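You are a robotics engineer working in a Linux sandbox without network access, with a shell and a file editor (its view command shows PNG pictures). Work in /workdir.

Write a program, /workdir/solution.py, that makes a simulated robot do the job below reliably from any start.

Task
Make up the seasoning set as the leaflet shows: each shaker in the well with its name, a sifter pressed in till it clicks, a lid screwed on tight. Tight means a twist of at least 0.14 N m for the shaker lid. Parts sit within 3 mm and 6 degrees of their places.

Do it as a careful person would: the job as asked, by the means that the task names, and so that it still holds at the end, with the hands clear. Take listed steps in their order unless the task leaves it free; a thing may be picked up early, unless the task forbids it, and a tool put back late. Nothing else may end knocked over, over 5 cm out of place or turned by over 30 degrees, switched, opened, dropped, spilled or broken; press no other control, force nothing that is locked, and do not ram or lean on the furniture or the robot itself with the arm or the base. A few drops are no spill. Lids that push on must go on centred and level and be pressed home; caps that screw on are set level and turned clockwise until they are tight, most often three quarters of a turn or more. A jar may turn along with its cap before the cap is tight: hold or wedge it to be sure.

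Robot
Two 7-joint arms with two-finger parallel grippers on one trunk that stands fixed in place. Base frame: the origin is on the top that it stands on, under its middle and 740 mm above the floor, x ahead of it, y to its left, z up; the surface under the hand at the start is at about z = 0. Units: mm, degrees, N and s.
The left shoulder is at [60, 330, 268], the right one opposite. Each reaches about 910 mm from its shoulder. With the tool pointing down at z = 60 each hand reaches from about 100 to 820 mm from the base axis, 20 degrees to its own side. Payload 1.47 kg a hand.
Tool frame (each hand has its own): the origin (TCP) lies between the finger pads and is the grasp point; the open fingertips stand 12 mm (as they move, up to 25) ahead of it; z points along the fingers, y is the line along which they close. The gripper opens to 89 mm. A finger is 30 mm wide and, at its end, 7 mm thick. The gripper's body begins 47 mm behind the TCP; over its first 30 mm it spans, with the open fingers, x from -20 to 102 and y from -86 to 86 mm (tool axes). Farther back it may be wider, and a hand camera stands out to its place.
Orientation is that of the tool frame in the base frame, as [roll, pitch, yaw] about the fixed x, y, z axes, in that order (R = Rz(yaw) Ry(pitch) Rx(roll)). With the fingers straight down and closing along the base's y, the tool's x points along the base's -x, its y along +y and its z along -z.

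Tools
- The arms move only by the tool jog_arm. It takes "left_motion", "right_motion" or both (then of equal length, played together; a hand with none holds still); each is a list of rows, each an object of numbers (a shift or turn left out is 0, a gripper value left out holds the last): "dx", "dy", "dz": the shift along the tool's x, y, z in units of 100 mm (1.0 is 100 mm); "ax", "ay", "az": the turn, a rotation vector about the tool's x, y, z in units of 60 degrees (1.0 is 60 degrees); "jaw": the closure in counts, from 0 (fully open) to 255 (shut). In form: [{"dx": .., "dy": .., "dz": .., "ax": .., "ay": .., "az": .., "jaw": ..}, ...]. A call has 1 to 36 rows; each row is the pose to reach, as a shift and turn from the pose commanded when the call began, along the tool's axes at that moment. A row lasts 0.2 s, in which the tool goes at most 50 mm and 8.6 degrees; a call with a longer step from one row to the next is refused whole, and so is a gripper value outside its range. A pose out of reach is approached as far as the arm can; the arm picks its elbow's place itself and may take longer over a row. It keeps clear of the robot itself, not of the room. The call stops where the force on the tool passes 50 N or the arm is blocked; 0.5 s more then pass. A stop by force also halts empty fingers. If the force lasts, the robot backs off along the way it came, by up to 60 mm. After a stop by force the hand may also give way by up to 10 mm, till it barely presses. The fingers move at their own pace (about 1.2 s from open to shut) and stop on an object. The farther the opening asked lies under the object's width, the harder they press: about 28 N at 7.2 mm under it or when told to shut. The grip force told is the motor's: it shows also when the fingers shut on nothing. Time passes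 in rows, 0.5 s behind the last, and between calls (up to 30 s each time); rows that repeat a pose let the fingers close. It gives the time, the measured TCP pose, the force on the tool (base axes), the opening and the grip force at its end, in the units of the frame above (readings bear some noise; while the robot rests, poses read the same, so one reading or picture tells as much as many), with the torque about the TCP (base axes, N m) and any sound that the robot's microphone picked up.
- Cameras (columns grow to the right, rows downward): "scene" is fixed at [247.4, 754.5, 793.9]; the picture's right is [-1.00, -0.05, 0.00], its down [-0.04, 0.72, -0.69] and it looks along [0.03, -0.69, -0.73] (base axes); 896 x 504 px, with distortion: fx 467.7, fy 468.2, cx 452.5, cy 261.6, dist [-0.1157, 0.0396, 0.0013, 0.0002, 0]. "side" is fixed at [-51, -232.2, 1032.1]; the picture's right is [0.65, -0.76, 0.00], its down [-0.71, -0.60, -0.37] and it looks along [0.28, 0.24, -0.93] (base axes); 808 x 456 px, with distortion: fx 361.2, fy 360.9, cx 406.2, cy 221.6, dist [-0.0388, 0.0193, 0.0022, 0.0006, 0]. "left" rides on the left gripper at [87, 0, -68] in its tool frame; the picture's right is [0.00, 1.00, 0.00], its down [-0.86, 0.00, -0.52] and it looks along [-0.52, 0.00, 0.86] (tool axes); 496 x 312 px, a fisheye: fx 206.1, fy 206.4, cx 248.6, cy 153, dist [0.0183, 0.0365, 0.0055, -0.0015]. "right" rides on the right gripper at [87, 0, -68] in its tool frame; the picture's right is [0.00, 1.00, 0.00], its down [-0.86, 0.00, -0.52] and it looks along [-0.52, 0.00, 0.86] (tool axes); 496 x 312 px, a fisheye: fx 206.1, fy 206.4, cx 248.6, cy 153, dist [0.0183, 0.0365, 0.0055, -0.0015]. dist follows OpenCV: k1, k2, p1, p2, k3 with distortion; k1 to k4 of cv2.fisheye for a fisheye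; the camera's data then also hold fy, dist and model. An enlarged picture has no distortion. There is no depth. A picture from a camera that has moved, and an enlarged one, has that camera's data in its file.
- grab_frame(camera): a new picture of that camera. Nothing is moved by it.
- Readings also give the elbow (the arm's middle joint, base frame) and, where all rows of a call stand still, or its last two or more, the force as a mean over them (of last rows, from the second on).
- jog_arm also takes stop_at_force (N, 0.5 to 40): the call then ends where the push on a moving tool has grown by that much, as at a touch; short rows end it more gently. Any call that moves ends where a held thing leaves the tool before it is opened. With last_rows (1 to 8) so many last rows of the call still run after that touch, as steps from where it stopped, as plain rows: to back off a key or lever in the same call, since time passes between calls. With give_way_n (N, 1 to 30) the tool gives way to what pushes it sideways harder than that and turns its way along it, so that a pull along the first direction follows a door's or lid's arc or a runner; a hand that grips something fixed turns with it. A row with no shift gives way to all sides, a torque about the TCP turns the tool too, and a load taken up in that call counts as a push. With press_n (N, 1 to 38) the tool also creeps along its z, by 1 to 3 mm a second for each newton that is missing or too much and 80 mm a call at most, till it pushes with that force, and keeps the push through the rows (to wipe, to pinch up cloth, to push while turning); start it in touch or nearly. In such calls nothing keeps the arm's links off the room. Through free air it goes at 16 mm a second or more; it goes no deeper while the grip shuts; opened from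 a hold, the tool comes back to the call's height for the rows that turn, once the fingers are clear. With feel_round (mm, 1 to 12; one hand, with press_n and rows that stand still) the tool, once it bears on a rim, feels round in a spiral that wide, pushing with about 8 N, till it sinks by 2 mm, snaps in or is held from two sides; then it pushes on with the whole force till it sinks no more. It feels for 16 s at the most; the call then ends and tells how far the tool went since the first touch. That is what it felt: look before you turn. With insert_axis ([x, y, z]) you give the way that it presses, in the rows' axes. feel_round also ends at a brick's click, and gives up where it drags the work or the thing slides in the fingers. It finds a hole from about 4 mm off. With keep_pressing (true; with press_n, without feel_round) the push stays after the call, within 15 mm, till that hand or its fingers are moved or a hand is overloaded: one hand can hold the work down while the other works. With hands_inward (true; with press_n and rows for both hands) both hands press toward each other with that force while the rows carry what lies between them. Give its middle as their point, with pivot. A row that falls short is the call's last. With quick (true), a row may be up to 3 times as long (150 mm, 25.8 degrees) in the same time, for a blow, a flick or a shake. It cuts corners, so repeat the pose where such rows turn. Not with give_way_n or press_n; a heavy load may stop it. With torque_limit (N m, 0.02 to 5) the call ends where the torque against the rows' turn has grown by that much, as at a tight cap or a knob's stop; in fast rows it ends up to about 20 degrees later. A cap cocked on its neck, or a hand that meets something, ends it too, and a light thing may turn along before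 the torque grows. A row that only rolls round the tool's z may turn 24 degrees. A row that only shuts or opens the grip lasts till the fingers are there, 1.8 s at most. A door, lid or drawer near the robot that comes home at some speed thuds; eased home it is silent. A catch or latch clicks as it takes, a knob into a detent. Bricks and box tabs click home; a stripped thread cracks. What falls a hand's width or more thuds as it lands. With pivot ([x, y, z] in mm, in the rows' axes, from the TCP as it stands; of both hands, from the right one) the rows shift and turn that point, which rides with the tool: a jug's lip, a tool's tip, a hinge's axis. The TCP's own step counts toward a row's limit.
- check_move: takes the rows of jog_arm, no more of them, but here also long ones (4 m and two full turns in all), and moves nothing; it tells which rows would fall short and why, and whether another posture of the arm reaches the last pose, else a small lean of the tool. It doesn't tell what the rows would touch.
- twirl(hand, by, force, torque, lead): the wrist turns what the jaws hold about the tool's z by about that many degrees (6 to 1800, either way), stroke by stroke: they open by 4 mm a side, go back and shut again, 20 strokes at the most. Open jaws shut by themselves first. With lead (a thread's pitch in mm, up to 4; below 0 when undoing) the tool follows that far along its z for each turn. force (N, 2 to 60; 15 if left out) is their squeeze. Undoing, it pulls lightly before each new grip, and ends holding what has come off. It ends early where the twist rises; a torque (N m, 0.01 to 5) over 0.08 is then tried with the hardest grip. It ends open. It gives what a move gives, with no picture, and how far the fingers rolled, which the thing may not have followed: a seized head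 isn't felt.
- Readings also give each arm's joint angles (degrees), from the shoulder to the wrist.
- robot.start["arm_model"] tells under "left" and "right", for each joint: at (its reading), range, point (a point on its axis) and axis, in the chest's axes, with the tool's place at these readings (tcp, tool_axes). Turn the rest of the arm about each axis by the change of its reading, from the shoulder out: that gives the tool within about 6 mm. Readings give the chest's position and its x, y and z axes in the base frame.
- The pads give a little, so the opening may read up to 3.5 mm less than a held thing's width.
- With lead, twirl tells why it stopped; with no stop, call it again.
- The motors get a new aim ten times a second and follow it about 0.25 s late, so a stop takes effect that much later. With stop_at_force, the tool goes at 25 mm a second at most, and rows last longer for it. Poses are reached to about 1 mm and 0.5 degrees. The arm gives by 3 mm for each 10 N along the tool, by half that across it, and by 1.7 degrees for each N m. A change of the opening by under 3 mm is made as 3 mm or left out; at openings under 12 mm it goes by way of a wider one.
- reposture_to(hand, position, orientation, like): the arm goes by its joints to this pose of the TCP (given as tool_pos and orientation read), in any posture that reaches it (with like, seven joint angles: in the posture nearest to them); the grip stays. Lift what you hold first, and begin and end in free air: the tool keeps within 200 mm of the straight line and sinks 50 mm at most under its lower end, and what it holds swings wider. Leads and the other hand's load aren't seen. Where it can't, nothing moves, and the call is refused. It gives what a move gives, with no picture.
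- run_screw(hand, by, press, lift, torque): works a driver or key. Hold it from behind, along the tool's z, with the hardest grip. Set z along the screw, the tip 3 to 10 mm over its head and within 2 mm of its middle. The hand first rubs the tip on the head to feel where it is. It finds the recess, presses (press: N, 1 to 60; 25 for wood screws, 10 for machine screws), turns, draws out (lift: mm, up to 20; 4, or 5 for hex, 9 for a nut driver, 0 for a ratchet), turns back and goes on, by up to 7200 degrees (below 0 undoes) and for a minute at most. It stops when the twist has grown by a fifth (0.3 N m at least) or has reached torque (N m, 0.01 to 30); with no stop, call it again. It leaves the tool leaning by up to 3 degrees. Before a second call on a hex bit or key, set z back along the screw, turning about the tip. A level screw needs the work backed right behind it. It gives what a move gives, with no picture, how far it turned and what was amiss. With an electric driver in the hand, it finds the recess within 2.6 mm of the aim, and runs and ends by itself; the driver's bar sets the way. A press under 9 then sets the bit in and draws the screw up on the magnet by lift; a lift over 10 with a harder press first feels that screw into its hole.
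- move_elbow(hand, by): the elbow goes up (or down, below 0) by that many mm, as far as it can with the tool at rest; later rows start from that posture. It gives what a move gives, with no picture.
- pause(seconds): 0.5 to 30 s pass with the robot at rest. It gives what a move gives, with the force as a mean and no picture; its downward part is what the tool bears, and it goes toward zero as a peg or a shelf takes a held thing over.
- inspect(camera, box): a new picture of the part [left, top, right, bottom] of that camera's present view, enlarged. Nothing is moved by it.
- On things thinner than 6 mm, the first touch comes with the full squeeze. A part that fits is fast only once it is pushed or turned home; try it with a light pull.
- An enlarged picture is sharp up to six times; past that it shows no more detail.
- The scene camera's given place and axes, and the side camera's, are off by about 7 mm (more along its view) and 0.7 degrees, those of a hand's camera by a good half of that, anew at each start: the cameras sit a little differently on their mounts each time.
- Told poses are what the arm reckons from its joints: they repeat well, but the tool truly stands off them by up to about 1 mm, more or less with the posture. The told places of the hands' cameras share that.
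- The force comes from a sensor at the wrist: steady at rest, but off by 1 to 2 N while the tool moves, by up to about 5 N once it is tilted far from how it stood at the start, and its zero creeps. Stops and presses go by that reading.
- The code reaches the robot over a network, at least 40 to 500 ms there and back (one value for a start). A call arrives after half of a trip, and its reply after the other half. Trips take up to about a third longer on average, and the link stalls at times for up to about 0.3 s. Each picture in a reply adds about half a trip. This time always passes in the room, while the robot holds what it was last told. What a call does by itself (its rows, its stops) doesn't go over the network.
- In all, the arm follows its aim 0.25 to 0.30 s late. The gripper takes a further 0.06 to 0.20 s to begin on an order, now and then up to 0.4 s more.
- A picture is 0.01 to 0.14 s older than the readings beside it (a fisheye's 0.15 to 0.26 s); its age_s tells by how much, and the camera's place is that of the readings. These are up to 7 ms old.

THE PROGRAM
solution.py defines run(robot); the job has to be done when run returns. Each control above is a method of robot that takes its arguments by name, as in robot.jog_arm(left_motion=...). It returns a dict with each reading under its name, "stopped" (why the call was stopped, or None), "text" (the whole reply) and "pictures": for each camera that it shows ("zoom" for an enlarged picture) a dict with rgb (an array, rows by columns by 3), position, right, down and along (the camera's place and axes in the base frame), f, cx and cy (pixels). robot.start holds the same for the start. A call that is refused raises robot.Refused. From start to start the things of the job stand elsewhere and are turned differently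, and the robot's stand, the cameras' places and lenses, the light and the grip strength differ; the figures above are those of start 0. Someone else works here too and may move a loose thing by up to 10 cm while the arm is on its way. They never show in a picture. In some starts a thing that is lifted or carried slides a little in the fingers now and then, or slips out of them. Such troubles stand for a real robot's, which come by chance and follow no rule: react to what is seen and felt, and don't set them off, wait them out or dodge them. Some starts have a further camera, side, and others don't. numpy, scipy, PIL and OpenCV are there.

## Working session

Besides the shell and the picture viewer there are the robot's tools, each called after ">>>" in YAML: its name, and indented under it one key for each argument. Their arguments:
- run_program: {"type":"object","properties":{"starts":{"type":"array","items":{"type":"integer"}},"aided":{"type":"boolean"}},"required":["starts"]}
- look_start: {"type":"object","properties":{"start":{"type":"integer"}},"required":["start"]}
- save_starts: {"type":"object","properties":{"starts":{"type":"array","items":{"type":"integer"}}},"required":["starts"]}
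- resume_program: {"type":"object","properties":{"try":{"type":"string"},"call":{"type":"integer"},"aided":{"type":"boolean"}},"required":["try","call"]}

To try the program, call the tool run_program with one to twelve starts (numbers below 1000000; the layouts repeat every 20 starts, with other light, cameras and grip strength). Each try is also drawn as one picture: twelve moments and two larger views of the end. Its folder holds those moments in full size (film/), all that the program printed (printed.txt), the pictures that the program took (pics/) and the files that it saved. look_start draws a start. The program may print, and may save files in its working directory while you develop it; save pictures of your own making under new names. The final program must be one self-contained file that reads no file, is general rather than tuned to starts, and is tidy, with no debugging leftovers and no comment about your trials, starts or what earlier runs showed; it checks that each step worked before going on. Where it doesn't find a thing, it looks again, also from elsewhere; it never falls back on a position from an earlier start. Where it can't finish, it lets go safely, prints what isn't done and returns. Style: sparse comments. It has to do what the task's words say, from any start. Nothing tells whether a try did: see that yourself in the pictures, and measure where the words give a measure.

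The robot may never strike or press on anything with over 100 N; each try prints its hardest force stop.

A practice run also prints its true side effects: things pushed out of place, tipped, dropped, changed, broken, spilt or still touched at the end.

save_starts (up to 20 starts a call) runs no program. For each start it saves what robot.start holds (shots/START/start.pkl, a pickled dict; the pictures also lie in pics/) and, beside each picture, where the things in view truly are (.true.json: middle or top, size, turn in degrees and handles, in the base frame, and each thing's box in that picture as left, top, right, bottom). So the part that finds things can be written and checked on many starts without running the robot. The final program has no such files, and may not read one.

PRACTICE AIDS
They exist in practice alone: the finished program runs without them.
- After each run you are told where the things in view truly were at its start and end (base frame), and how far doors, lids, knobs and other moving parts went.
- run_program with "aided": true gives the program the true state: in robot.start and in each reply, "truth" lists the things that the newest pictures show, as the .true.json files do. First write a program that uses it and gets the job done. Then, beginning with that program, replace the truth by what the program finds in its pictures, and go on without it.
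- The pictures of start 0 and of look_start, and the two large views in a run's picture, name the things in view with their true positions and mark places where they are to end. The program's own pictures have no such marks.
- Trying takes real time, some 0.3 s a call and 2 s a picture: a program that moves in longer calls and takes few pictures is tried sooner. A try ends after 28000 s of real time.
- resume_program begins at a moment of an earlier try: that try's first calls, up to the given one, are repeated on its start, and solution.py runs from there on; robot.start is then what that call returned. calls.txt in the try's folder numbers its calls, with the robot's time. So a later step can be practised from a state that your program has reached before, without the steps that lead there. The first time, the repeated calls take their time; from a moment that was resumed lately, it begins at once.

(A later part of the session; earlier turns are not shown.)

```bash
cd /workdir/dev; cat p0_geom.py p1_arm.py p2_view.py
```

```text
"""Makes up the seasoning set: shakers into their wells, sifters pressed in, lids screwed on."""
import functools
import heapq
import itertools
import re
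from collections import namedtuple

import cv2
import numpy as np
from scipy.optimize import linear_sum_assignment
from scipy.spatial.transform import Rotation

UP = np.array([0.0, 0.0, 1.0])
FLIP = np.diag([1.0, -1.0, -1.0])
SPICES = ('garlic', 'paprika', 'basil', 'pepper')

# Sizes in mm. A thing's frame has its origin in the middle and z along its axis.
SIZE = {'shaker': (42, 42, 72), 'sifter': (34, 34, 11), 'lid': (42, 42, 20), 'neck': (34, 34, 0), 'block': (304, 96, 30),
        'leaflet': (420, 4, 297), 'lid board': (220, 220, 10), 'shaker board': (190, 190, 10)}
ROUND = ('sifter', 'lid', 'post')
WELL_X, WELL_Y, WELL_WIDTH, WELL_FLOOR = (-112.5, -37.5, 37.5, 112.5), 12.0, 44.0, 10.0
BOARD_TOP = 10.0
LEAFLET_LEAN = 27.0
NECK_WIDTH, NECK_TOP = 34.0, WELL_FLOOR + 72
SIFTER_TOP = NECK_TOP + 4
LID_TOP = NECK_TOP + 8
THREAD_PITCH, LID_TORQUE = 4.0, 0.25

CAMERA_AT = np.array([87.0, 0.0, -68.0])
CAMERA_AXES = np.array([[0, 1, 0], [-0.8557, 0, -0.5175], [-0.5175, 0, 0.8557]])
OPEN = 89.0
CLEARANCE = 16.0


class Trouble(Exception):
    """A step did not work out."""


class Slipped(Trouble):
    """A held thing has left the fingers."""


# ---------------------------------------------------------------- geometry

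def rv(degrees):
    return Rotation.from_rotvec(degrees, degrees=True).as_matrix()


def rotvec(R):
    return Rotation.from_matrix(R).as_rotvec(degrees=True)


def ry(a):
    c, s = np.cos(a), np.sin(a)
    o = np.zeros_like(c)
    return np.stack([c, o, s, o, o + 1, o, -s, o, c], -1).reshape(np.shape(c) + (3, 3))


def rz(a):
    c, s = np.cos(a), np.sin(a)
    o = np.zeros_like(c)
    return np.stack([c, -s, o, s, c, o, o, o, o + 1], -1).reshape(np.shape(c) + (3, 3))


def yawed(degrees):
    return rz(np.radians(degrees))


def wrap(angle, period=360):
    return (angle + period / 2) % period - period / 2


def unit(v):
    return v / (np.linalg.norm(v, axis=-1, keepdims=True) + 1e-12)


def bearing(v):
    return np.degrees(np.arctan2(v[1], v[0]))


def at_height(p, z):
    return np.array([p[0], p[1], z], float)


def lean_of(axis):
    """The rotation vector that takes the vertical to an axis."""
    across = np.cross(UP, axis)
    return unit(across) * np.degrees(np.arctan2(np.linalg.norm(across), axis[2]))


def facing(heading, pitch=0.0):
    """Fingers down, the camera's side toward heading; pitch swings the fingers to that side."""
    return yawed(heading) @ FLIP @ ry(np.radians(pitch))


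def heading_and_lean(R):
    lean = lean_of(-R[:, 2])
    return bearing(rv(-lean) @ R[:, 0]), lean


def lattice(low, high, step):
    """Points on the faces of a box."""
    ticks = [np.linspace(a, b, int(np.ceil(abs(b - a) / step)) + 1) for a, b in zip(low, high)]
    points = np.stack(np.meshgrid(*ticks, indexing='ij'), -1).reshape(-1, 3)
    return points[(np.isclose(points, low) | np.isclose(points, high)).any(1)]


class Thing:
    def __init__(self, kind, p, R=np.eye(3), size=None, name=None):
        self.kind, self.name = kind, name or kind
        self.p, self.R = np.array(p, float), np.array(R, float)
        self.half = np.array(SIZE[kind] if size is None else size, float) / 2
        self.score = self.match = 0.0

    def moved(self, p, R=None):
        return Thing(self.kind, p, self.R if R is None else R, 2 * self.half, self.name)

    def place(self, points):
        return np.asarray(points, float) @ self.R.T + self.p

    def outline(self, margin=0.0, step=14):
        """Points on the thing's surface, or a margin outside it."""
        points = lattice(-self.half - margin, self.half + margin, step)
        if self.kind in ROUND:
            points[:, :2] = unit(points[:, :2]) * np.abs(points[:, :2]).max(1, keepdims=True)
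        return self.place(points)

    @property
    def tilt(self):
        return np.degrees(np.arccos(np.clip(self.R[2, 2], -1, 1)))

    @property
    def yaw(self):
        return bearing(self.R[:, 0])

    def distance(self, points):
        """Signed distance of points from the thing."""
        local = (points - self.p) @ self.R
        if self.kind in ROUND:
            return box_distance(np.stack([np.hypot(local[..., 0], local[..., 1]), local[..., 2]], -1), self.half[1:])
        return box_distance(local, self.half)

    def hides(self, points, eye):
        """Whether the thing's box lies between the eye and each point."""
        start, way = (eye - self.p) @ self.R, (points - eye) @ self.R
        way = np.where(np.abs(way) < 1e-6, 1e-6, way)
        a, b = (-self.half - start) / way, (self.half - start) / way
        enter, leave = np.minimum(a, b).max(-1), np.maximum(a, b).min(-1)
        return (enter < leave) & (enter < 0.99) & (leave > 0)


def box_distance(local, half):
    out = np.abs(local) - half
    return np.linalg.norm(np.maximum(out, 0), axis=-1) + np.minimum(out.max(-1), 0)


def tip_reach(width):
    """How far the fingertips stand ahead of the TCP: the fingers swing on 55 mm links."""
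    return np.sqrt(55 ** 2 - (width / 2 - 9) ** 2) - 30


def finger_boxes(width):
    y, z = width / 2, tip_reach(width)
    boxes = [((-15, y, z - 9), (15, y + 7, z)), ((-15, y, z - 42), (15, y + 13.5, z - 9)),
             ((-15, y, z - 58), (15, y + 22, z - 42)), ((-15, y, z - 90), (15, y + 43, z - 58))]
    return boxes + [((a[0], -b[1], a[2]), (b[0], -a[1], b[2])) for a, b in boxes]


HAND_BODY = np.vstack([lattice(*box, 22) for box in (
    ((-22, -52, -77), (22, 52, -47)), ((-42, -55, -150), (42, 55, -77)), ((-68, -25, -170), (-42, 25, -95)),
    ((66, -20, -92), (104, 20, -47)), ((42, -10, -125), (66, 10, -75)), ((-48, -48, -290), (48, 48, -150)))])


def hand_points(width):
    return np.vstack([HAND_BODY] + [lattice(*box, 8 if box[1][2] > 0 else 16) for box in finger_boxes(width)])


def gap(points, obstacles):
    """The least distance of some points from a list of things."""
    low, high = points.min(0), points.max(0)
    near = [t for t in obstacles if (np.maximum(low - t.p, t.p - high) < np.abs(t.R) @ t.half + 40).all()]
    return min([40.0] + [t.distance(points).min() for t in near])


# ---------------------------------------------------------------- arms

class Chain:
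    """Closed-form kinematics of one arm, from the model that the robot tells."""

    def __init__(self, model, chest):
        points = np.array(model['point'] + [model['tcp']], float)
        axes = np.array(model['axis'], float)
        for j, angle in enumerate(model['at']):
            back = rv(-angle * axes[j] / np.linalg.norm(axes[j]))
            points[j + 1:] = (points[j + 1:] - points[j]) @ back.T + points[j]
            axes[j + 1:] = axes[j + 1:] @ back.T
        self.sign = np.sign(axes[:, 1] + axes[:, 2])
        self.limits = np.array(model['range'], float)
        self.shoulder = points[0] + chest
        self.upper, self.fore, self.hand = np.diff(points[[0, 3, 5, 7]], axis=0) * [1, 0, 1]

    def postures(self, p, R):
        """All postures (degrees) that reach a pose, with the points that outline their elbows."""
        q7 = np.radians(np.arange(-174.0, 175, 2))
        R6 = R @ np.diag([-1.0, -1, 1]) @ rz(-q7)
        reach = p - R6 @ self.hand - self.shoulder
        a, b = np.linalg.norm(self.upper), np.linalg.norm(self.fore)
        with np.errstate(invalid='ignore'):
            bend = np.arccos(((reach ** 2).sum(1) - a * a - b * b) / (2 * a * b))
            q4 = bend + np.arctan2(*self.upper[::2]) - np.arctan2(*self.fore[::2])
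            v = ry(-q4) @ self.upper + self.fore
            u = np.einsum('nji,nj->ni', R6, reach)
            q5 = np.arcsin(-u[:, 1] / v[:, 0])
        q4, q7, u, v, R6 = (np.concatenate([x, x]) for x in (q4, q7, u, v, R6))
        q5 = np.r_[q5, np.pi - q5]
        q6 = np.arctan2(v[:, 0] * np.cos(q5), v[:, 2]) - np.arctan2(u[:, 0], u[:, 2])
        R4 = R6 @ ry(-q6) @ rz(-q5)
        R3 = R4 @ ry(-q4)
        q1 = np.arctan2(R3[:, 1, 2], R3[:, 0, 2])
        q2 = np.arccos(np.clip(R3[:, 2, 2], -1, 1))
        q3 = np.arctan2(R3[:, 2, 1], -R3[:, 2, 0])
        q = np.degrees(np.c_[q1, q2, q3, q4, q5, q6, q7])
        q = np.r_[q, q * [1, -1, 1, 1, 1, 1, 1] + [180, 0, 180, 0, 0, 0, 0]] * self.sign
        q[:, [0, 2, 4, 5]] = wrap(q[:, [0, 2, 4, 5]])
        elbow = self.shoulder + R3 @ self.upper
        outline = np.stack([elbow, elbow - R3[:, :, 0] * self.upper[0], elbow + R4[:, :, 0] * self.fore[0]], 1)
        outline = np.r_[outline, outline]
        ok = ((q > self.limits[:, 0]) & (q < self.limits[:, 1])).all(1)
        return q[ok], outline[ok]

    def rated(self, p, R):
        """Postures for a pose and their costs: elbow up and clear of the side wall, joints off their ends."""
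        q, outline = self.postures(p, R)
        margin = np.minimum(q - self.limits[:, 0], self.limits[:, 1] - q)
        margin[:, 3] = 2 * np.minimum(q[:, 3] - 30, margin[:, 3])
        sideways = np.abs((outline[:, 0] - self.shoulder) @ unit(np.cross(UP, p - self.shoulder)))
        outward = -outline[:, :, 1].min(1) - 330
        cost = ((np.clip(30 - margin, 0, None) ** 2).sum(1) / 100 + (sideways / 130) ** 2
                + (q[:, 2] / 120) ** 2 + (q[:, 4] / 120) ** 2 + (np.clip(outward - 45, 0, None) / 15) ** 2)
        ok = (outline[:, 0, 2] > 290) & (outward < 85) & (margin.min(1) > 4) & (np.abs(q[:, 4]) < 120)
        return q[ok], cost[ok]

    def strain(self, p, R):
        crossing = max(-p[1] * np.sign(self.shoulder[1]) - 130, 0) / 25
        return min(self.rated(p, R)[1], default=np.inf) + crossing

    def easiest(self, p, R):
        q, cost = self.rated(p, R)
        return q[cost.argmin()]

    def roll(self, q):
        """How far the hand is rolled clockwise from having its camera outward."""
        return self.sign[6] * q[6]

    def follow(self, poses, start=None):
        """The cheapest smooth run of postures through some poses, and its cost."""
        layers = [] if start is None else [(np.array([start]), np.zeros(1), None)]
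        for p, R in poses:
            q, cost = self.rated(p, R)
            if not len(q):
                return None, np.inf
            came = None
            if layers:
                before, spent, _ = layers[-1]
                change = q[:, None] - before
                total = spent + (change ** 2) @ [0.3, 1, 0.3, 1, 1, 1, 0.2] / 40 ** 2
                total += ((change[..., 0] + change[..., 2]) / 40) ** 2
                came = total.argmin(1)
                cost = cost + total.min(1)
            layers.append((q, cost, came))
        index, run = layers[-1][1].argmin(), []
        for q, _, came in layers[::-1][:len(poses)]:
            run.append(q[index])
            index = came[index] if came is not None else 0
        return run[::-1], layers[-1][1].min()


class Arm:
    def __init__(self, robot, side, readings):
        self.robot, self.side, self.readings = robot, side, readings
        self.chain = Chain(robot.start['arm_model'][side], np.array(robot.start['chest position']))
        self.lens = robot.start['pictures'][side]
        self.mount = np.zeros(6)
        self.load = None  # the held thing, in the tool's frame
        self.faults = 0  # tries that have failed with this grip; infinite if it is of no use
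        self.heard = ''

    @property
    def p(self):
        return np.array(self.readings[self.side + '_tool_pos'], float)

    @property
    def R(self):
        return Rotation.from_euler('xyz', self.readings[self.side + '_orientation'], degrees=True).as_matrix()

    @property
    def joints(self):
        return np.array(self.readings[self.side + '_joint angles'], float)

    @property
    def width(self):
        return self.readings[self.side + '_gripper_width']

    @property
    def held(self):
        return self.load.moved(self.p + self.R @ self.load.p, self.R @ self.load.R)

    def call(self, control, **arguments):
        try:
            reply = getattr(self.robot, control)(**arguments)
        except self.robot.Refused as refusal:
            raise Trouble(f'{control} was refused: {refusal}')
        self.readings.update(reply)
        self.heard += ' '.join(re.findall('heard:.*', reply['text']))
        if self.load is None:
            return reply
        if 'left the tool' in (reply['stopped'] or ''):
            self.rest()
        if self.width < 2 * self.load.half[1] - 14:
            lost, self.load = self.held, None
            raise Slipped(f'the {lost.name} has slipped out of the {self.side} hand', lost)
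        if self.load.kind == 'shaker' and self.width < NECK_WIDTH + 4 and self.faults < np.inf:
            self.load.p -= 32 * self.load.R[:, 2]
            self.faults = np.inf
            raise Trouble(f'the {self.load.name} hangs by its neck')
        return reply

    def jog(self, rows, **options):
        return self.call('jog_arm', **{self.side + '_motion': rows}, **options)

    def line(self, p, R, step, **options):
        shift, turn = self.R.T @ (p - self.p), rotvec(self.R.T @ R)
        count = int(np.clip(np.ceil(max(np.linalg.norm(shift) / step, np.linalg.norm(turn) / 6)), 1, 36))
        whole = np.r_[shift / 100, turn / 60]
        return self.jog([dict(zip(('dx', 'dy', 'dz', 'ax', 'ay', 'az'), (whole * (i + 1) / count).tolist()))
                         for i in range(count)], **options)

    def glide(self, p, R=None):
        """A straight move through free air."""
        R = self.R if R is None else R
        for _ in range(2):
            stopped = self.line(p, R, 14)['stopped']
            if stopped:
                raise Trouble(stopped)
            if np.linalg.norm(self.p - p) < 4:
                return
        raise Trouble(f'the {self.side} arm fell short')

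    def feel(self, p, force, step=2.0):
        """A slow straight move that ends at a touch; tells whether it did."""
        return bool(self.line(p, self.R, step, stop_at_force=force)['stopped'])

    def settle(self, p, R, slack=0.25):
        """Works off the last millimetre."""
        for k in range(10):
            miss, turn = p - self.p, rotvec(R @ self.R.T)
            if max(np.linalg.norm(miss * (1, 1, 0.3)), 0.6 * np.linalg.norm(turn)) < slack + 0.06 * k:
                break
            self.line(self.p + 0.6 * miss, rv(0.6 * turn) @ self.R, 5)

    def grip(self, width):
        self.jog([{'jaw': float(np.clip(255 * (1 - width / OPEN), 0, 255))}])

    def release(self):
        self.load = None
        self.grip(self.width + 11)

    def rest(self):
        self.call('pause', seconds=0.5)

    def shape(self):
        return np.vstack([hand_points(self.width)] + ([] if self.load is None else [self.load.outline()]))

    def route(self, p, R, height, arc, haste):
        """Poses from here to a goal: up, across at a height (straight, or round the shoulder), down."""
        shoulder = self.chain.shoulder
        (a0, lean0), (a1, lean1) = heading_and_lean(self.R), heading_and_lean(R)
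        out0, out1 = (self.p - shoulder)[:2], (p - shoulder)[:2]
        b0, b1 = bearing(out0), bearing(out1)
        guess0, guess1 = b0 - self.chain.roll(self.joints), b1 - self.chain.roll(self.chain.easiest(p, R))
        a0, a1 = guess0 + wrap(a0 - guess0), guess1 + wrap(a1 - guess1)
        z0, z1 = max(height, self.p[2]), max(height, p[2])
        turns = max(abs(a1 - a0) / 100, np.linalg.norm(lean1 - lean0) / 20) * (1 + abs(haste))
        count = int(np.ceil(max(np.linalg.norm(out1 - out0) / 130, abs(b1 - b0) / 25, turns, abs(z1 - z0) / 130, 1)))
        poses = [(at_height(self.p, z0), self.R)] if z0 > self.p[2] + 3 else []
        for t in np.arange(1, count + 1) / count:
            out, turned_by = out0 + t * (out1 - out0), np.clip(t + haste * min(t, 1 - t), 0, 1)
            if arc:
                radius = (1 - t) * np.linalg.norm(out0) + t * np.linalg.norm(out1)
                out = yawed(b0 + t * (b1 - b0))[:2, 0] * radius
            poses.append((at_height(shoulder[:2] + out, z0 + t * (z1 - z0)),
                          rv(lean0 + turned_by * (lean1 - lean0)) @ facing(a0 + turned_by * (a1 - a0))))
        return poses + [(p, R)] * int(z1 > p[2] + 1)

    def clears(self, poses, obstacles):
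        """Whether a route keeps its distance; near its ends it only has to come no closer than they are."""
        shape, poses = self.shape(), [(self.p, self.R)] + poses
        ends = [(p, min(gap(shape @ R.T + p, obstacles) - 1, CLEARANCE)) for p, R in (poses[0], poses[-1])]
        for (p0, R0), (p1, R1) in zip(poses, poses[1:]):
            turn = rotvec(R0.T @ R1)
            for t in np.arange(1, 7) / 6:
                p = p0 + t * (p1 - p0)
                needed = min(least + np.linalg.norm((p - end)[:2]) / 5 for end, least in ends)
                if gap(shape @ (R0 @ rv(t * turn)).T + p, obstacles) < min(needed, CLEARANCE):
                    return False
        return True

    def travel(self, p, R, obstacles, onward=()):
        """Goes to a pose through free air, arriving in a posture that suits the poses to follow."""
        p = np.array(p, float)
        if self.chain.strain(p, R) == np.inf:
            raise Trouble(f'the {self.side} arm cannot reach {p.round()}')
        lowest, ways = min(self.p[2], p[2]), []
        for height in [lowest] + [z for z in (110, 140, 175, 220, 270, 330) if z > lowest + 10]:
            for haste, arc in itertools.product((0, 1, -1), (True, False)):
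                if haste and ways:
                    break
                poses = self.route(p, R, height, arc, haste)
                if self.clears(poses, obstacles):
                    run, cost = self.chain.follow(poses + list(onward), self.joints)
                    ways += [] if run is None else [(cost / len(run) + height / 30, poses, run)]
            if any(way[0] < height / 30 + 2.5 for way in ways):
                break
        if not ways:
            raise Trouble(f'the {self.side} arm finds no way to {p.round()}')
        for (point, frame), q in zip(*min(ways, key=lambda way: way[0])[1:]):
            angles = Rotation.from_matrix(frame).as_euler('xyz', degrees=True)
            reply = self.call('reposture_to', hand=self.side, position=point.tolist(),
                              orientation=angles.tolist(), like=q.tolist())
            if reply['stopped']:
                self.rest()
                raise Trouble(reply['stopped'])
        self.rest()

    def picture(self, points):
        """An enlarged picture that takes in some points."""
        rays = (points - self.p - self.R @ CAMERA_AT) @ self.R @ CAMERA_AXES.T
        angle = np.arctan2(np.hypot(rays[:, 0], rays[:, 1]), rays[:, 2])[:, None]
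        bent = angle * np.polyval([*self.lens['dist'][::-1], 1], angle ** 2)
        pixels = (self.lens['cx'], self.lens['cy']) + self.lens['f'] * bent * unit(rays[:, :2])
        box = np.clip(np.r_[pixels.min(0), pixels.max(0)], 0, np.tile(self.lens['rgb'].shape[1::-1], 2))
        if min(box[2:] - box[:2]) < 15:
            raise Trouble(f'the place is out of the {self.side} camera\'s view')
        return self.zoom(box)

    def zoom(self, box):
        reply = self.call('inspect', camera=self.side, box=[int(v) for v in box])
        return View(reply['pictures']['zoom'], self, self.width)


# ---------------------------------------------------------------- pictures

# Pictures are judged by three tints, from log colour: lightness, greyness (against wood) and greenness.
TINTS = np.array([[1 / 3, 1 / 3, 1 / 3], [-1, 0, 1], [-0.5, 1, -0.5]], np.float32)


class View:
    """A hand camera's enlarged picture; its pose follows the arm's present estimate of the camera's mount."""

    def __init__(self, picture, arm, width):
        self.picture, self.arm = picture, arm
        self.told = np.array([picture['right'], picture['down'], picture['along']], float)
        self.size = np.array(picture['rgb'].shape[1::-1])
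        self.colours = [cv2.GaussianBlur(picture['rgb'].astype(np.float32), (0, 0), 0.7) + 4]
        for _ in range(5):
            self.colours.append(cv2.pyrDown(self.colours[-1]))
        self.tinted = [np.log(level) @ TINTS.T for level in self.colours]
        tool = self.told.T @ CAMERA_AXES
        tcp = picture['position'] - tool @ CAMERA_AT
        self.fingers = [Thing('finger', tcp + tool @ np.add(a, b) / 2, tool, np.subtract(b, a) + 3)
                        for a, b in finger_boxes(width)]

    @property
    def position(self):
        return self.picture['position'] + self.arm.mount[:3] @ self.told

    @property
    def matrix(self):
        pic = self.picture
        lens = np.array([[pic['f'], 0, pic['cx']], [0, pic['f'], pic['cy']], [0, 0, 1]])
        return lens @ rv(self.arm.mount[3:]) @ self.told

    def project(self, points):
        return flatten((points - self.position) @ self.matrix.T)

    def scale(self, point):
        """Pixels for each mm at a point."""
        return self.picture['f'] / max((point - self.position) @ self.told[2], 20)

    def inside(self, pixels, border=2):
        return ((pixels > border) & (pixels < self.size - 1 - border)).all(-1)

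    def sees(self, points, blockers=()):
        seen = self.inside(self.project(points))
        for thing in (*self.fingers, *blockers):
            seen &= ~thing.hides(points, self.position)
        return seen


def flatten(rays):
    return rays[..., :2] / np.maximum(rays[..., 2:], 1)


def sample(levels, pixels, sigma):
    """A picture's values at some pixels, smoothed over about sigma pixels; NaN outside it."""
    level = int(np.clip(round(np.log2(sigma / 0.8)), 0, len(levels) - 1))
    where = (pixels.reshape(-1, 2) / 2 ** level).astype(np.float32)
    table = np.concatenate([where, np.zeros((256 - len(where) % 256, 2), np.float32)]).reshape(-1, 256, 2)
    values = cv2.remap(levels[level], table, None, cv2.INTER_LINEAR, borderValue=(np.nan,) * 4)
    return values.reshape(-1, 3)[:len(where)].reshape(pixels.shape[:-1] + (3,))
```

```bash
cd /workdir/dev; cat p3_fit.py p4_find.py
```

```text
# ---------------------------------------------------------------- fitting things to pictures

# How the tints fall across a border, from its inner to its outer side; 1 is a clear border.
GREY, LIGHT, PALE, HOLE, BOARD, ANY = (0, 4, 0), (4, 0, 0), (2, 3, 0), (-3, 0, 0), (3, -1, 8), (0, 0, 0)
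BORDER = np.dtype([('at', 'f4', 3), ('out', 'f4', 3), ('face', 'f4', 3), ('key', 'f4', 3), ('room', 'f4'), ('exact', '?')])


def straight(a, b, out, face, key, room, step, exact=True):
    """A border from a to b on a face; room is how far its two sides keep their looks."""
    count = max(round(np.linalg.norm(np.subtract(b, a)) / step), 1)
    return np.array([(a + np.subtract(b, a) * (i + 0.5) / count, out, face, key, room, exact)
                     for i in range(count)], BORDER)


def circle(x, y, z, radius, key, room, count, slope=0):
    """A round border; with a slope it counts only on the side that is near the camera (or far, below 0)."""
    outs = rz(np.arange(count) * 2 * np.pi / count)[:, :, 0]
    return np.array([((x, y, z) + radius * out, out, unit(UP + slope * out), key, room, True) for out in outs], BORDER)


def rectangle(x, y, z, length, width, key, room, step, corner=2):
    sides = []
    for turn, (a, b) in zip(rz(np.arange(4) * np.pi / 2), [(length / 2, width / 2), (width / 2, length / 2)] * 2):
        sides.append(straight(turn @ (a, corner - b, z) + (x, y, 0), turn @ (a, b - corner, z) + (x, y, 0),
                              turn[:, 0], UP, key, room, step))
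    return np.concatenate(sides)


def turned(borders, R):
    borders = borders.copy()
    for field in ('at', 'out', 'face'):
        borders[field] = borders[field] @ R.T
    return borders


def shaker_borders():
    front, side = np.array([1, 0, 0]), np.array([0, 1, 0])
    face = [straight((x, -15, z), (x, 15, z), out * UP, front, PALE, room, 4.5)
            for x, z, out, room in ((21.2, 10.2, 1, 3), (21.2, -1.9, -1, 3), (20.5, 15.8, -1, 4), (20.6, -30.6, 1, 3))]
    for s in (-1, 1):
        face += [straight((21.3, 16.05 * s, -1), (21.3, 16.05 * s, 9), s * side, front, PALE, 2, 3.4),
                 straight((20.5, 20 * s, -28), (20.5, 20 * s, 14), -s * side, front, PALE, 6, 8, False),
                 straight((0, 16.5 * s, 26), (0, 16.5 * s, 35), s * side, front, GREY, 6, 4, False)]
    face.append(straight((20, -17, 22), (20, 17, 22), front, UP, GREY, 6, 5, False))
    return np.concatenate([turned(np.concatenate(face), yawed(90 * k)) for k in range(4)]
                          + [circle(0, 0, 35.9, 17, PALE, 2, 24), circle(0, 0, 35.3, 13.65, np.negative(LIGHT), 2, 20)])


SIFTER_RIM = circle(0, 0, 5.1, 16.7, GREY, 6, 40)
SIFTER_HOLES = np.concatenate([circle(x, y, 5.5, 1.8, HOLE, 1.8, 10)
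                               for x, y, _ in [(0, 0, 0), *8 * rz(np.arange(6) * np.pi / 3)[:, :, 0]]])
BORDERS = {
    'shaker': shaker_borders(),
    'lid': np.concatenate([circle(0, 0, 9.1, 20.55, GREY, 7, 48, 3.5), circle(0, 0, 10.2, 19.7, GREY, 7, 48, -3.5)]),
    'sifter': np.concatenate([SIFTER_RIM, SIFTER_HOLES]),
    'lid board': rectangle(0, 0, 5, 220, 220, BOARD, 12, 10, 14),
    'shaker board': rectangle(0, 0, 5, 190, 190, BOARD, 12, 10, 14),
    'leaflet': np.concatenate([straight((-205, -2, -148.5), (205, -2, -148.5), -UP, (0, -1, 0), GREY, 16, 8)] + [
        straight((210 * s, -2, -145), (210 * s, -2, 30), (s, 0, 0), (0, -1, 0), GREY, 16, 8) for s in (-1, 1)]),
    'block': np.concatenate([rectangle(0, 0, 15, 304, 96, PALE, 12, 6)]
                            + [rectangle(x, WELL_Y, 15, WELL_WIDTH, WELL_WIDTH, np.negative(LIGHT), 12, 5) for x in WELL_X]),
}

# Caps in the fingers lie in shadow and in front of anything; so does a sifter in its shaker.
CLOSE_BORDERS = {
    'shaker': BORDERS['shaker'],
    'neck': np.concatenate([circle(0, 0, 0, 13.4, ANY, 2, 48), circle(0, 0, 0, 17, ANY, 2, 48)]),
    'lid': np.concatenate([circle(0, 0, 10, 19.65, ANY, 3, 72), circle(0, 0, -10, 20.7, ANY, 4, 48, 50),
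                           circle(0, 0, 8.9, 20.5, ANY, 1, 32, 50)]),
    'sifter': np.concatenate([circle(0, 0, 5.5, 16.25, ANY, 3, 48, -3.5), circle(0, 0, 1.5, 16.87, ANY, 2, 24, 50), SIFTER_HOLES]),
}


def clearness(fall, key):
    clear = sum(fall[..., k] * key[..., k] for k in range(3))
    return clear if key.any(-1).all() else np.where(key.any(-1), clear, 4 * np.linalg.norm(fall, axis=-1))


def agreement(borders, views, p, R, blur):
    """For many poses, how well the pictures show borders where a thing would have them, give or take blur mm."""
    blur = min(blur, borders['room'].max())
    step = borders['out'] * np.minimum(blur, borders['room'])[:, None]
    sides = np.concatenate([borders['at'] - step, borders['at'] + step]).astype(np.float32)
    sides = np.c_[sides, np.ones(len(sides), np.float32)]
    total = np.zeros(len(p))
    for view in views:
        near = view.inside(view.project(p), -np.linalg.norm(step + borders['at'], axis=1).max() * view.scale(p.mean(0)))
        if not near.any():
            continue
        away = p[near] - view.position
        poses = (view.matrix @ np.concatenate([R[near], away[..., None]], 2)).astype(np.float32)
        u, v, depth = (poses[:, k] @ sides.T for k in range(3))
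        depth = np.maximum(depth, 1)
        tints = sample(view.tinted, np.stack([u / depth, v / depth], -1), 0.45 * blur * view.scale(p[near].mean(0)))
        clear = clearness(tints[:, :len(borders)] - tints[:, len(borders):], borders['key'])
        eye = -np.einsum('nij,ni->nj', R[near], away).astype(np.float32)
        shown = (eye @ borders['face'].T - (borders['at'] * borders['face']).sum(1)) / np.linalg.norm(eye, axis=1)[:, None]
        total[near] += np.nansum(np.clip(3 * shown - 0.3, 0, 1) * (clear / (1 + np.abs(clear)) - 0.15), 1)
    return total / len(borders)


def search(thing, views, spread, blurs, borders=None, count=200, axes=np.eye(3)):
    """Moves a thing to where it agrees best with the pictures; spread is in mm and degrees, along the axes."""
    borders = BORDERS[thing.kind] if borders is None else borders
    random = np.random.default_rng(0)
    mean, root = np.zeros(6), np.diag(np.array(spread, float)) @ np.kron(np.eye(2), axes.T)
    for blur in blurs:
        tries = mean + random.standard_normal((count, len(root))) @ root
        tries[0] = mean
        score = agreement(borders, views, thing.p + tries[:, :3], rv(tries[:, 3:]) @ thing.R, blur)
        best = tries[np.argsort(-score)[:count // 12]]
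        root = np.vstack([(best - best.mean(0)) * 1.1 / np.sqrt(len(best)), 0.3 * np.linalg.qr(root)[1]])
        mean = best[:len(best) // 2].mean(0)
    found = thing.moved(thing.p + mean[:3], rv(mean[3:]) @ thing.R)
    found.score = score.max()
    return found


def sightings(view, thing, reach, blockers=(), borders=None):
    """Where a thing's borders lie in a picture, within reach mm: points, pixels, directions across, and clearness."""
    borders = BORDERS[thing.kind] if borders is None else borders
    points = thing.place(borders['at'])
    facing_us = (unit(view.position - points) * (borders['face'] @ thing.R.T)).sum(1)
    keep = borders['exact'] & (facing_us > 0.2) & view.sees(points, blockers)
    borders, points = borders[keep], points[keep]
    at, scale = view.project(points), view.scale(thing.p)
    along = unit(view.project(points + np.cross(borders['face'], borders['out']) @ thing.R.T) - at)
    across = view.project(points + borders['out'] @ thing.R.T) - at
    across -= along * (across * along).sum(1, keepdims=True)
    span = np.maximum(np.minimum(reach * scale, 0.7 * borders['room'] * np.linalg.norm(across, axis=1)), 2.0)
    across = unit(across)
    sigma = max(reach * scale / 8, 1.0)
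    ticks = np.linspace(-1, 1, 21)
    line = at[:, None] + across[:, None] * (span[:, None] * ticks)[..., None]
    inner, outer = (sum(sample(view.colours, line + (side * across + shift * along)[:, None] * sigma, sigma)
                        for shift in (-2, 0, 2)) for side in (-1.2, 1.2))
    fall = 3 * (inner - outer) / np.mean(inner + outer, 1, keepdims=True) @ TINTS.T
    clear = np.nan_to_num(clearness(fall, borders['key'][:, None]))
    peaks = (clear[:, 1:-1] >= clear[:, 2:]) & (clear[:, 1:-1] > clear[:, :-2])
    best = (clear[:, 1:-1] * peaks * np.exp(-ticks[1:-1] ** 2)).argmax(1)
    row = np.arange(len(best))
    a, b, c = (clear[row, best + k] for k in range(3))
    offset = (ticks[best + 1] + 0.1 * np.clip((a - c) / (2 * (a - 2 * b + c) - 1e-9), -1, 1)) * span
    return borders['at'], at + across * offset[:, None], across / scale, np.clip(2 * b - 0.2, 0, 1) * peaks[row, best]


def misfit(view, thing, seen):
    local, pixels, across, _ = seen
    return ((view.project(thing.place(local)) - pixels) * across).sum(1)


def solve(misfits, weights, start, spread, tolerance):
    """Robust least squares, with each unknown held near zero by its spread."""
    x, spread = np.array(start, float), np.array(spread, float)
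    free = np.flatnonzero(spread)
    for _ in range(5):
        r = misfits(x)
        J = np.array([(misfits(x + 0.01 * np.eye(len(x))[k]) - r) / 0.01 for k in free]).T.reshape(len(r), len(free))
        w = weights / (1 + (r / tolerance) ** 2) ** 2 / 0.4 ** 2
        hold = 1 / spread[free] ** 2
        x[free] -= np.linalg.solve(J.T * w @ J + np.diag(hold), J.T * w @ r + hold * x[free])
    return x


def fit(thing, views, spread, reaches=(2.5, 1.5, 1.0), blockers=(), borders=None, axes=np.eye(3)):
    """Lays a thing's borders onto those in the pictures. Its match is the share of them that is found in place."""
    def posed(x):
        return thing.moved(thing.p + axes @ x[:3], rv(axes @ x[3:]) @ thing.R)

    def misfits(x):
        return np.concatenate([misfit(view, posed(x), s) for view, s in zip(views, seen)])

    x = np.zeros(6)
    for reach in reaches:
        seen = [sightings(view, posed(x), reach, blockers, borders) for view in views]
        weights = np.concatenate([s[3] for s in seen])
        x = solve(misfits, weights, x, spread, 0.6 * reach)
    found = posed(x)
    found.score = thing.score
    found.match = (weights * np.exp(-(misfits(x) / (0.6 * min(reach, 1))) ** 2)).sum() / max(len(weights), 20)
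    return found


def calibrate(arm, views, block):
    """Finds how a hand's camera sits on its mount from several pictures of the block; gives the block's place."""
    def misfits(x):
        arm.mount = x[:6]
        posed = [block.moved(block.p + x[6:9] + slack[:3], yawed(x[9]) @ block.R @ rv(slack[3:])) for slack in x[10:].reshape(-1, 6)]
        return np.concatenate([misfit(*each) for each in zip(views, posed, seen)])

    seen, matches = [], []
    for view in views:
        alone = search(block, [view], (6, 6, 5, 0, 0, 1.5), (8, 6, 4, 3, 2, 1.5))
        alone = fit(alone, [view], (9, 9, 9, 1, 1, 3), (3, 2, 1.2))
        seen.append(sightings(view, alone, 1.2))
        matches.append(alone.match)
    # Besides the mount and the block, each picture has a little slack: the arm stands off its told poses.
    spread = (3, 3, 3, 0.35, 0.35, 0.35, 20, 20, 0, 5) + (0.4, 0.4, 0.4, 1, 0.15, 0.04) * len(views)
    x = np.r_[arm.mount, np.zeros(len(spread) - 6)]
    for tolerance in (20, 3, 1):
        x = solve(misfits, np.concatenate([s[3] * (match > 0.5) for s, match in zip(seen, matches)]), x, spread, tolerance)
    arm.mount = x[:6]
    block = block.moved(block.p + x[6:9], yawed(x[9]) @ block.R)
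    block.match = np.median(matches)
    return block
# ---------------------------------------------------------------- finding things

def turns_of(*steps):
    """Turns for pairs of a tilt and the step between the directions to which a thing leans."""
    return np.array([yawed(a) @ rv([0, tilt, 0]) for tilt, step in steps for a in np.arange(0, 360 if tilt else 90, step)])


def peaks(borders, views, places, turns, heights, blur, count, apart):
    """The best poses, some way apart, out of all places and turns."""
    score = np.stack([agreement(borders, views, np.c_[places, np.full(len(places), z)], np.tile(R, (len(places), 1, 1)), blur)
                      for R, z in zip(turns, heights)], 1)
    best, found = score.max(1), []
    while len(found) < count and best.max() > -np.inf:
        k = best.argmax()
        turn = score[k].argmax()
        found.append((at_height(places[k], heights[turn]), turns[turn]))
        best[np.linalg.norm(places - places[k], axis=1) < apart] = -np.inf
    return found


def grid(low, high, step):
    return np.stack(np.meshgrid(*(np.arange(a, b + step / 2, step) for a, b in zip(low, high))), -1).reshape(-1, 2).astype(float)


def find_large(kind, views, low, high):
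    """The block, a board or the leaflet, somewhere between two corners."""
    lean = rv([-LEAFLET_LEAN * (kind == 'leaflet'), 0, 0])
    yaws = np.arange(0, 90, 7.5) if 'board' in kind else np.arange(-135, -44, 5)
    turns, height = rz(np.radians(yaws)) @ lean, SIZE[kind][2] / 2 * lean[2, 2]
    borders = BORDERS[kind][::len(BORDERS[kind]) // 40]
    tries = [search(Thing(kind, p, R), views, (8, 8, 0, 0, 0, 3), (12, 8, 6, 4, 3), count=120)
             for p, R in peaks(borders, views, grid(low, high, 14), turns, [height] * len(turns), 12, 3, 30)]
    if tries:
        return fit(max(tries, key=lambda t: t.score), views, (6, 6, 0, 0, 0, 3), (4, 3))


def settle_shaker(shaker, views):
    shaker = search(shaker, views, (4, 4, 4, 9, 9, 9), (5, 4, 3.5, 3, 2.5), BORDERS['shaker'][::2], 150)
    shaker = search(shaker, views, (1.5, 1.5, 1.5, 4, 4, 4), (2.5, 2, 1.5, 1.5), count=120)
    shaker = fit(shaker, views, (2, 2, 2, 4, 4, 4))
    shaker.score += shaker.match
    return shaker


def liveliest(views, places, share):
    """The places around which the pictures look least like plain wood."""
    ball = 20 * unit(lattice((-1, -1, -1), (1, 1, 1), 1)) + np.c_[places, np.full(len(places), 40)][:, None]
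    spread = np.array([sample(view.tinted, view.project(ball), 2 * view.scale(ball.mean((0, 1))))[..., 1].std(1) for view in views])
    mean = np.nansum(spread, 0) / (np.isfinite(spread).sum(0) + 0.3)
    return places[mean >= np.quantile(mean, 1 - share)]


def distinct(things, least, apart):
    kept = []
    for thing in sorted(things, key=lambda t: -t.score):
        if thing.score > least and all(np.linalg.norm(thing.p - other.p) > apart for other in kept):
            kept.append(thing)
    return kept


def find_shakers(views, places, count):
    turns = turns_of((0, 18), (25, 60), (50, 40), (72, 30), (90, 20), (180, 30))
    heights = np.abs(turns[:, 2, ::2]) @ (21, 36) + np.where(turns[:, 2, 2] > 0.9, 8, 2)
    broad = BORDERS['shaker'][BORDERS['shaker']['room'] > 2][::2]
    places = liveliest(views, places, min(500 / len(places), 1))
    starts = peaks(broad, views, places, turns, heights, 5, count, 16)
    return distinct([settle_shaker(Thing('shaker', p, R), views) for p, R in starts], 0.55, 40)


def lettering(view, thing, middle, right, up, width, height):
    """The dark print in a field on a thing, cut to its extent; None where the field is not in sight."""
    u, v = np.meshgrid(np.linspace(-0.5, 0.5, 160), np.linspace(0.5, -0.5, 48))
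    points = thing.place(middle + u[..., None] * width * np.array(right) + v[..., None] * height * np.array(up))
    if not view.sees(points).all():
        return None
    light = sample(view.tinted, view.project(points), 0.7)[..., 0]
    return cut(cv2.morphologyEx(light, cv2.MORPH_BLACKHAT, np.ones((23, 13))))


def cut(ink):
    ink = np.clip(ink / (np.percentile(ink, 95) + 1e-6), 0, 1)
    rows = np.flatnonzero(np.percentile(ink, 85, 1) > 0.45)
    if len(rows) < 5:
        return np.zeros(64 * 12)
    ink = ink[rows[0]:rows[-1] + 1].astype(np.float32)
    columns = np.flatnonzero(ink.max(0) > 0.35)
    ink = cv2.resize(ink[:, columns[0]:columns[-1] + 1], (64, 12), interpolation=cv2.INTER_AREA)
    ink = cv2.GaussianBlur(ink, (0, 0), 0.9).ravel()
    return unit(ink - ink.mean())


def written(word):
    letters = [cv2.putText(np.zeros((90, 70), np.uint8), letter, (10, 70), cv2.FONT_HERSHEY_SIMPLEX, 2, 255, 8)
               for letter in word.upper()]
    return cut(np.hstack([np.pad(letter[:, letter.any(0)], ((0, 0), (3, 3))) for letter in letters]))


WORDS = np.array([written(word) for word in SPICES])


def read_label(shaker, views):
    """How like each spice's name the labels in sight are."""
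    total, weight = np.zeros(len(SPICES)), 1e-6
    for view, turn in itertools.product(views, rz(np.arange(4) * np.pi / 2)):
        side = shaker.moved(shaker.p, shaker.R @ turn)
        shown = unit(view.position - side.place([21, 0, 4])) @ side.R[:, 0]
        inks = [lettering(view, side, (21.2, y, 4.15 + z), (0, 1, 0), UP, 30.5, 9.5)
                for y in (0, -1, 1) for z in (0, -1, 1, -2, 2) if shown > 0.25]
        readings = [WORDS @ ink for ink in inks if ink is not None]
        if readings:
            total, weight = total + shown ** 2 * max(readings, key=max), weight + shown ** 2
    return total / weight


def read_wells(block, views):
    """The number of the well for each spice."""
    inks = [[lettering(view, block, (x, -30, 15), (1, 0, 0), (0, 1, 0), 66, 22) for view in views] for x in WELL_X]
    likeness = [sum((WORDS @ ink for ink in well if ink is not None), np.zeros(len(SPICES))) for well in inks]
    return {SPICES[spice]: int(well) for well, spice in zip(*linear_sum_assignment(likeness, maximize=True))}


DISC = circle(0, 0, 0, 18.5, GREY, 7, 20)


def spun(sifter, views):
    """A sifter, turned so that its holes lie on those in the pictures."""
    R = sifter.R @ rz(np.radians(np.arange(0, 60, 3.0)))
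    return sifter.moved(sifter.p, R[agreement(SIFTER_HOLES, views, np.tile(sifter.p, (len(R), 1)), R, 1.8).argmax()])


def settle_cap(cap, views):
    """Fits a lid or a sifter, whatever its tilt."""
    rim = BORDERS[cap.kind][:40] if cap.kind == 'sifter' else BORDERS['lid']
    turns = turns_of((0, 90), (22, 60), (42, 45))
    tops = cap.place([0, 0, cap.half[2]]) + np.c_[grid((-3, -3), (3, 3), 3), np.zeros(9)]
    p, R = (tops[:, None] - cap.half[2] * turns[:, :, 2]).reshape(-1, 3), np.tile(turns, (len(tops), 1, 1))
    best = agreement(rim, views, p, R, 3).argmax()
    cap = search(cap.moved(p[best], R[best]), views, (2.5, 2.5, 3, 9, 9, 0), (4, 3, 2, 1.5, 1.5, 1), rim, 150)
    if cap.kind == 'sifter':
        cap = search(spun(cap, views), views, (1, 1, 1, 3, 3, 3), (1.8, 1.5, 1), count=120)
    return fit(cap, views, (3, 3, 3, 8, 8, 8), (1.5, 1))


def holes_show(sifter, views):
    """How much darker than the flange a sifter's holes look."""
    return agreement(SIFTER_HOLES, views, sifter.p[None], sifter.R[None], 1.8)[0]


def find_caps(views, places, count):
    found = []
    for top, _ in peaks(DISC, views, places, [np.eye(3)] * 3, (12, 21, 30), 6, count, 25):
        top = search(Thing('lid', top), views, (3, 3, 4, 0, 0, 0), (6, 4, 3), DISC, 100).p
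        cap = settle_cap(Thing('sifter', top - UP * SIZE['sifter'][2] / 2), views)
        if holes_show(cap, views) < 0:
            cap = settle_cap(Thing('lid', top - UP * SIZE['lid'][2] / 2), views)
        cap.score = cap.match
        found.append(cap)
    return distinct([cap for cap in found if cap.tilt < 52], 0.33, 25)


def see_level(thing, view, reach):
    """Fits a thing whose height and tilt are known."""
    borders, holes = CLOSE_BORDERS[thing.kind], thing.kind == 'sifter'
    places = thing.p[:2] + grid((-reach, -reach), (reach, reach), 0.8 if holes else 0.4)
    turns = thing.R @ rz(np.radians(np.arange(0, 60 if holes else 1, 6)))
    starts = peaks(SIFTER_HOLES if holes else borders, [view], places, turns, [thing.p[2]] * len(turns), 1.2 if holes else 0.5, 4, 1.5)
    return max((fit(thing.moved(*start), [view], (2, 2, 0, 0, 0, 4 * holes), (1, 0.6, 0.5, 0.4), borders=borders) for start in starts),
               key=lambda t: t.match)


def see_held(held, view, axes):
    """Where a thing sits between the fingers, in which it may have slid or swung; axes are the tool's."""
    borders, spread = CLOSE_BORDERS[held.kind], np.array([3, 1.2, 3, 0.3, 6, 0])
    spin = np.array([0, 0, 0, 0, 0, 3 if held.kind == 'sifter' else 0.3])
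    starts = [see_level(held, view, 5)] if held.kind in ROUND else []
    for shift in (0, 4.5, -4.5):
        near = search(held.moved(held.p + shift * axes[:, 0]), [view], spread, (3, 3, 2.5, 2, 1.5), borders[borders['room'] >= 2], 250, axes)
        near = spun(near, [view]) if held.kind == 'sifter' else near
        near = search(near, [view], spread / 3 + spin, (1.8, 1.5, 1, 0.7, 0.5), borders, 200, axes)
        far = near.place([0, 0, near.half[2]]) - near.half[0] * axes[:, 0]
        for turn in rv(np.outer(np.linspace(-6, 6, 9 if held.kind == 'lid' else 3), axes[:, 1])):
            starts.append(near.moved(far + turn @ (near.p - far), turn @ near.R))
    return max((fit(start, [view], 2 * spread + spin + 0.3, (1, 0.6, 0.5, 0.4), borders=borders, axes=axes) for start in starts),
               key=lambda t: t.match)
```

```bash
cd /workdir/dev; cat p5_plan.py
```

```text
# ---------------------------------------------------------------- choosing poses

Grasp = namedtuple('Grasp', 'arm load opening')

# Where the pads meet a thing: height over its middle, offset along the tool's x, depth behind the fingertips.
STRAIGHT_CONTACT = {'shaker': (10, 0, 12), 'sifter': (3.5, 0, 4), 'lid': (2.5, 0, 7.5)}
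SLANTED_CONTACTS = {'shaker': ((10, 0, 12), (10, 0, 7), (0, 0, 12), (0, 0, 7)),
                    'sifter': ((3.5, 0, 3.5), (3.5, 8, 3), (3.5, -8, 3)), 'lid': ((3, 0, 6), (3, 8, 6), (3, -8, 6))}
APPROACH, LIFT, STEEPEST = 65.0, 45.0, 61.0
REGRASP, SECOND_REGRASP = 18.0, 55.0
TABLE = Thing('table', (300, 0, -50), size=(3000, 3000, 100))


def post(x, y, radius, low, high):
    return Thing('post', (x, y, (low + high) / 2), size=(2 * radius, 2 * radius, high - low))


def cheapest(options, more):
    """Yields (cost, option) by rising cost; options come with a first cost, and more adds the rest when needed."""
    heap = [(cost, k, False, option) for k, (cost, option) in enumerate(options)]
    heapq.heapify(heap)
    while heap and heap[0][0] < np.inf:
        cost, k, whole, option = heapq.heappop(heap)
        if whole:
            yield cost, option
        else:
            heapq.heappush(heap, (cost + more(*option), k, True, option))


def squeeze(room, least, ample):
    """The cost of passing near something."""
    return np.inf if room < least else 8 * max((ample - room) / (ample - least), 0) ** 2


def holding(thing, load):
    """The tool's pose when it holds a thing that way."""
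    R = thing.R @ load.R.T
    return thing.p - R @ load.p, R


def slant(R):
    return np.degrees(np.arccos(np.clip(-R[2, 2], -1, 1)))


def stood(load):
    """The held thing, set upright on the table by the least turn."""
    return load.moved(UP * load.half[2], rv(-lean_of(FLIP @ load.R[:, 2])) @ FLIP @ load.R)


@functools.cache
def loads(kind):
    """The ways to hold a thing, as its poses in the tool's frame, each with the cost of what has to follow."""
    found, width = [], SIZE[kind][1]
    for swing in range(-170, 181, 10) if kind == 'shaker' else range(-50, 51, 10):
        for height, aside, depth in SLANTED_CONTACTS[kind] if swing else [STRAIGHT_CONTACT[kind]]:
            R = ry(np.radians(swing)) @ FLIP
            load = Thing(kind, (aside, 0, tip_reach(width) - depth) - height * R[:, 2], R)
            p, R = holding(stood(load), load)
            stands = slant(R) < STEEPEST and gap(HAND_BODY @ R.T + p, [TABLE]) > 8
            cost = 0 if not swing else (REGRASP if stands else SECOND_REGRASP) + abs(swing) / 20 - depth / 4 + 3
            found += [(cost, load.moved(load.p, load.R @ yawed(roll))) for roll in range(0, 360, 15 if kind in ROUND else 90)]
    return found


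def grasps(thing, around, supports, well, dislike):
    """Ways to take a thing that is bound for a well, the best first; around holds each arm's obstacles."""
    def more(arm, load, opening):
        p, R = holding(thing, load)
        hand = hand_points(opening) @ R.T
        cost = squeeze(gap(hand_points(2 * thing.half[1]) @ R.T + p, supports), 1.5, 4.5)
        for point in (p, p - 0.5 * APPROACH * R[:, 2], p - APPROACH * R[:, 2], p + LIFT * UP):
            if cost < np.inf:
                cost += squeeze(gap(hand + point, around[arm]), 2.5, 12) / 2
        if cost < np.inf:
            cost += max(arm.chain.strain(p, R), arm.chain.strain(p - APPROACH * R[:, 2], R)) + dislike(arm, p, R)
        return cost

    options = []
    for arm in around:
        onward = min(arm.chain.strain(well, facing(heading)) for heading in (0, 90, -90))
        for cost, load in loads(thing.kind):
            lean = slant(holding(thing, load)[1])
            if lean < STEEPEST:
                cost += (lean / 25) ** 2 + (0 if cost else min(onward, REGRASP))
                options += [(cost + extra, Grasp(arm, load, 2 * thing.half[1] + play)) for play, extra in ((20, 0), (9, 3))]
    return cheapest(options, more)


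def viewpoints(arm, target, distance, obstacles, wish):
    """Poses from which the hand's camera looks at a thing; wish rates a heading."""
    def more(p, R):
        cost = arm.chain.strain(p, R)
        if cost < np.inf:
            hidden = np.any([t.hides(points, p + R @ CAMERA_AT) for t in obstacles if t.kind != 'post'], 0)
            cost += squeeze(gap(hand @ R.T + p, obstacles), CLEARANCE + 2, 35) + 20 * hidden.mean()
        return cost

    hand, points, options = hand_points(arm.width), target.outline(step=25), []
    points = points[points[:, 2] >= target.p[2]]
    for heading, pitch, further in itertools.product(range(-180, 180, 15), (0, -20, 20), (0, 50, 110)):
        R = facing(heading, pitch)
        p = target.p - R @ (CAMERA_AT + (distance + further) * CAMERA_AXES[2])
        options.append((wish(heading) + abs(pitch) / 5 + further / 20, (p, R)))
    return cheapest(options, more)


def resting_places(arm, boards, obstacles):
    """Poses in which the held thing can be put down: upright if the grip allows it, else lying."""
    def more(thing):
        p, R = holding(thing, load)
        ends = (p, p - APPROACH * R[:, 2], p + LIFT * UP)
        cost = squeeze(gap(HAND_BODY @ R.T + p, [TABLE, *boards]), 5, 14)
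        cost += sum(squeeze(gap(hand @ R.T + point, obstacles), 12, 30) for point in ends)
        return cost if cost == np.inf else cost + max(arm.chain.strain(point, R) for point in ends)

    load, hand = arm.load, hand_points(arm.width + 11)
    spots = grid((170, -330), (440, 560), 15)
    edge = np.min([box_distance(((spots - b.p[:2]) @ b.R[:2, :2]), b.half[:2]) for b in boards] + [np.full(len(spots), 99)], 0)
    spots = np.c_[spots, np.where(edge < 0, BOARD_TOP, 0)]
    room = np.min([t.distance(spots + 20 * UP) for t in obstacles], 0)
    cost = np.linalg.norm(spots[:, :2] - arm.p[:2], axis=1) / 80 + (np.clip(90 - room, 0, None) / 15) ** 2
    cost += np.clip(np.abs(np.linalg.norm((spots - arm.chain.shoulder)[:, :2], axis=1) - 430) - 130, 0, None) / 8
    options, upright = [], stood(load)
    lying = [] if load.kind in ROUND else [(SECOND_REGRASP, upright.moved(UP * load.half[0], rv([90, 0, 0]) @ yawed(roll)))
                                           for roll in range(0, 360, 90)]
    for first, rest in [(0, upright)] + lying:
        lean = slant(holding(rest, load)[1])
        reach = np.abs(rest.outline()[:, :2]).max() + 14
        fits = np.flatnonzero((np.abs(edge) > reach) & (room > reach + 10))
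        for k, yaw in itertools.product(fits[np.argsort(cost[fits])[:80:2]], range(0, 360, 30)):
            if lean < STEEPEST + 4:
                options.append((first + cost[k] + (lean / 25) ** 2, (rest.moved(spots[k] + rest.p, yawed(yaw) @ rest.R),)))
    return cheapest(options, more)
```

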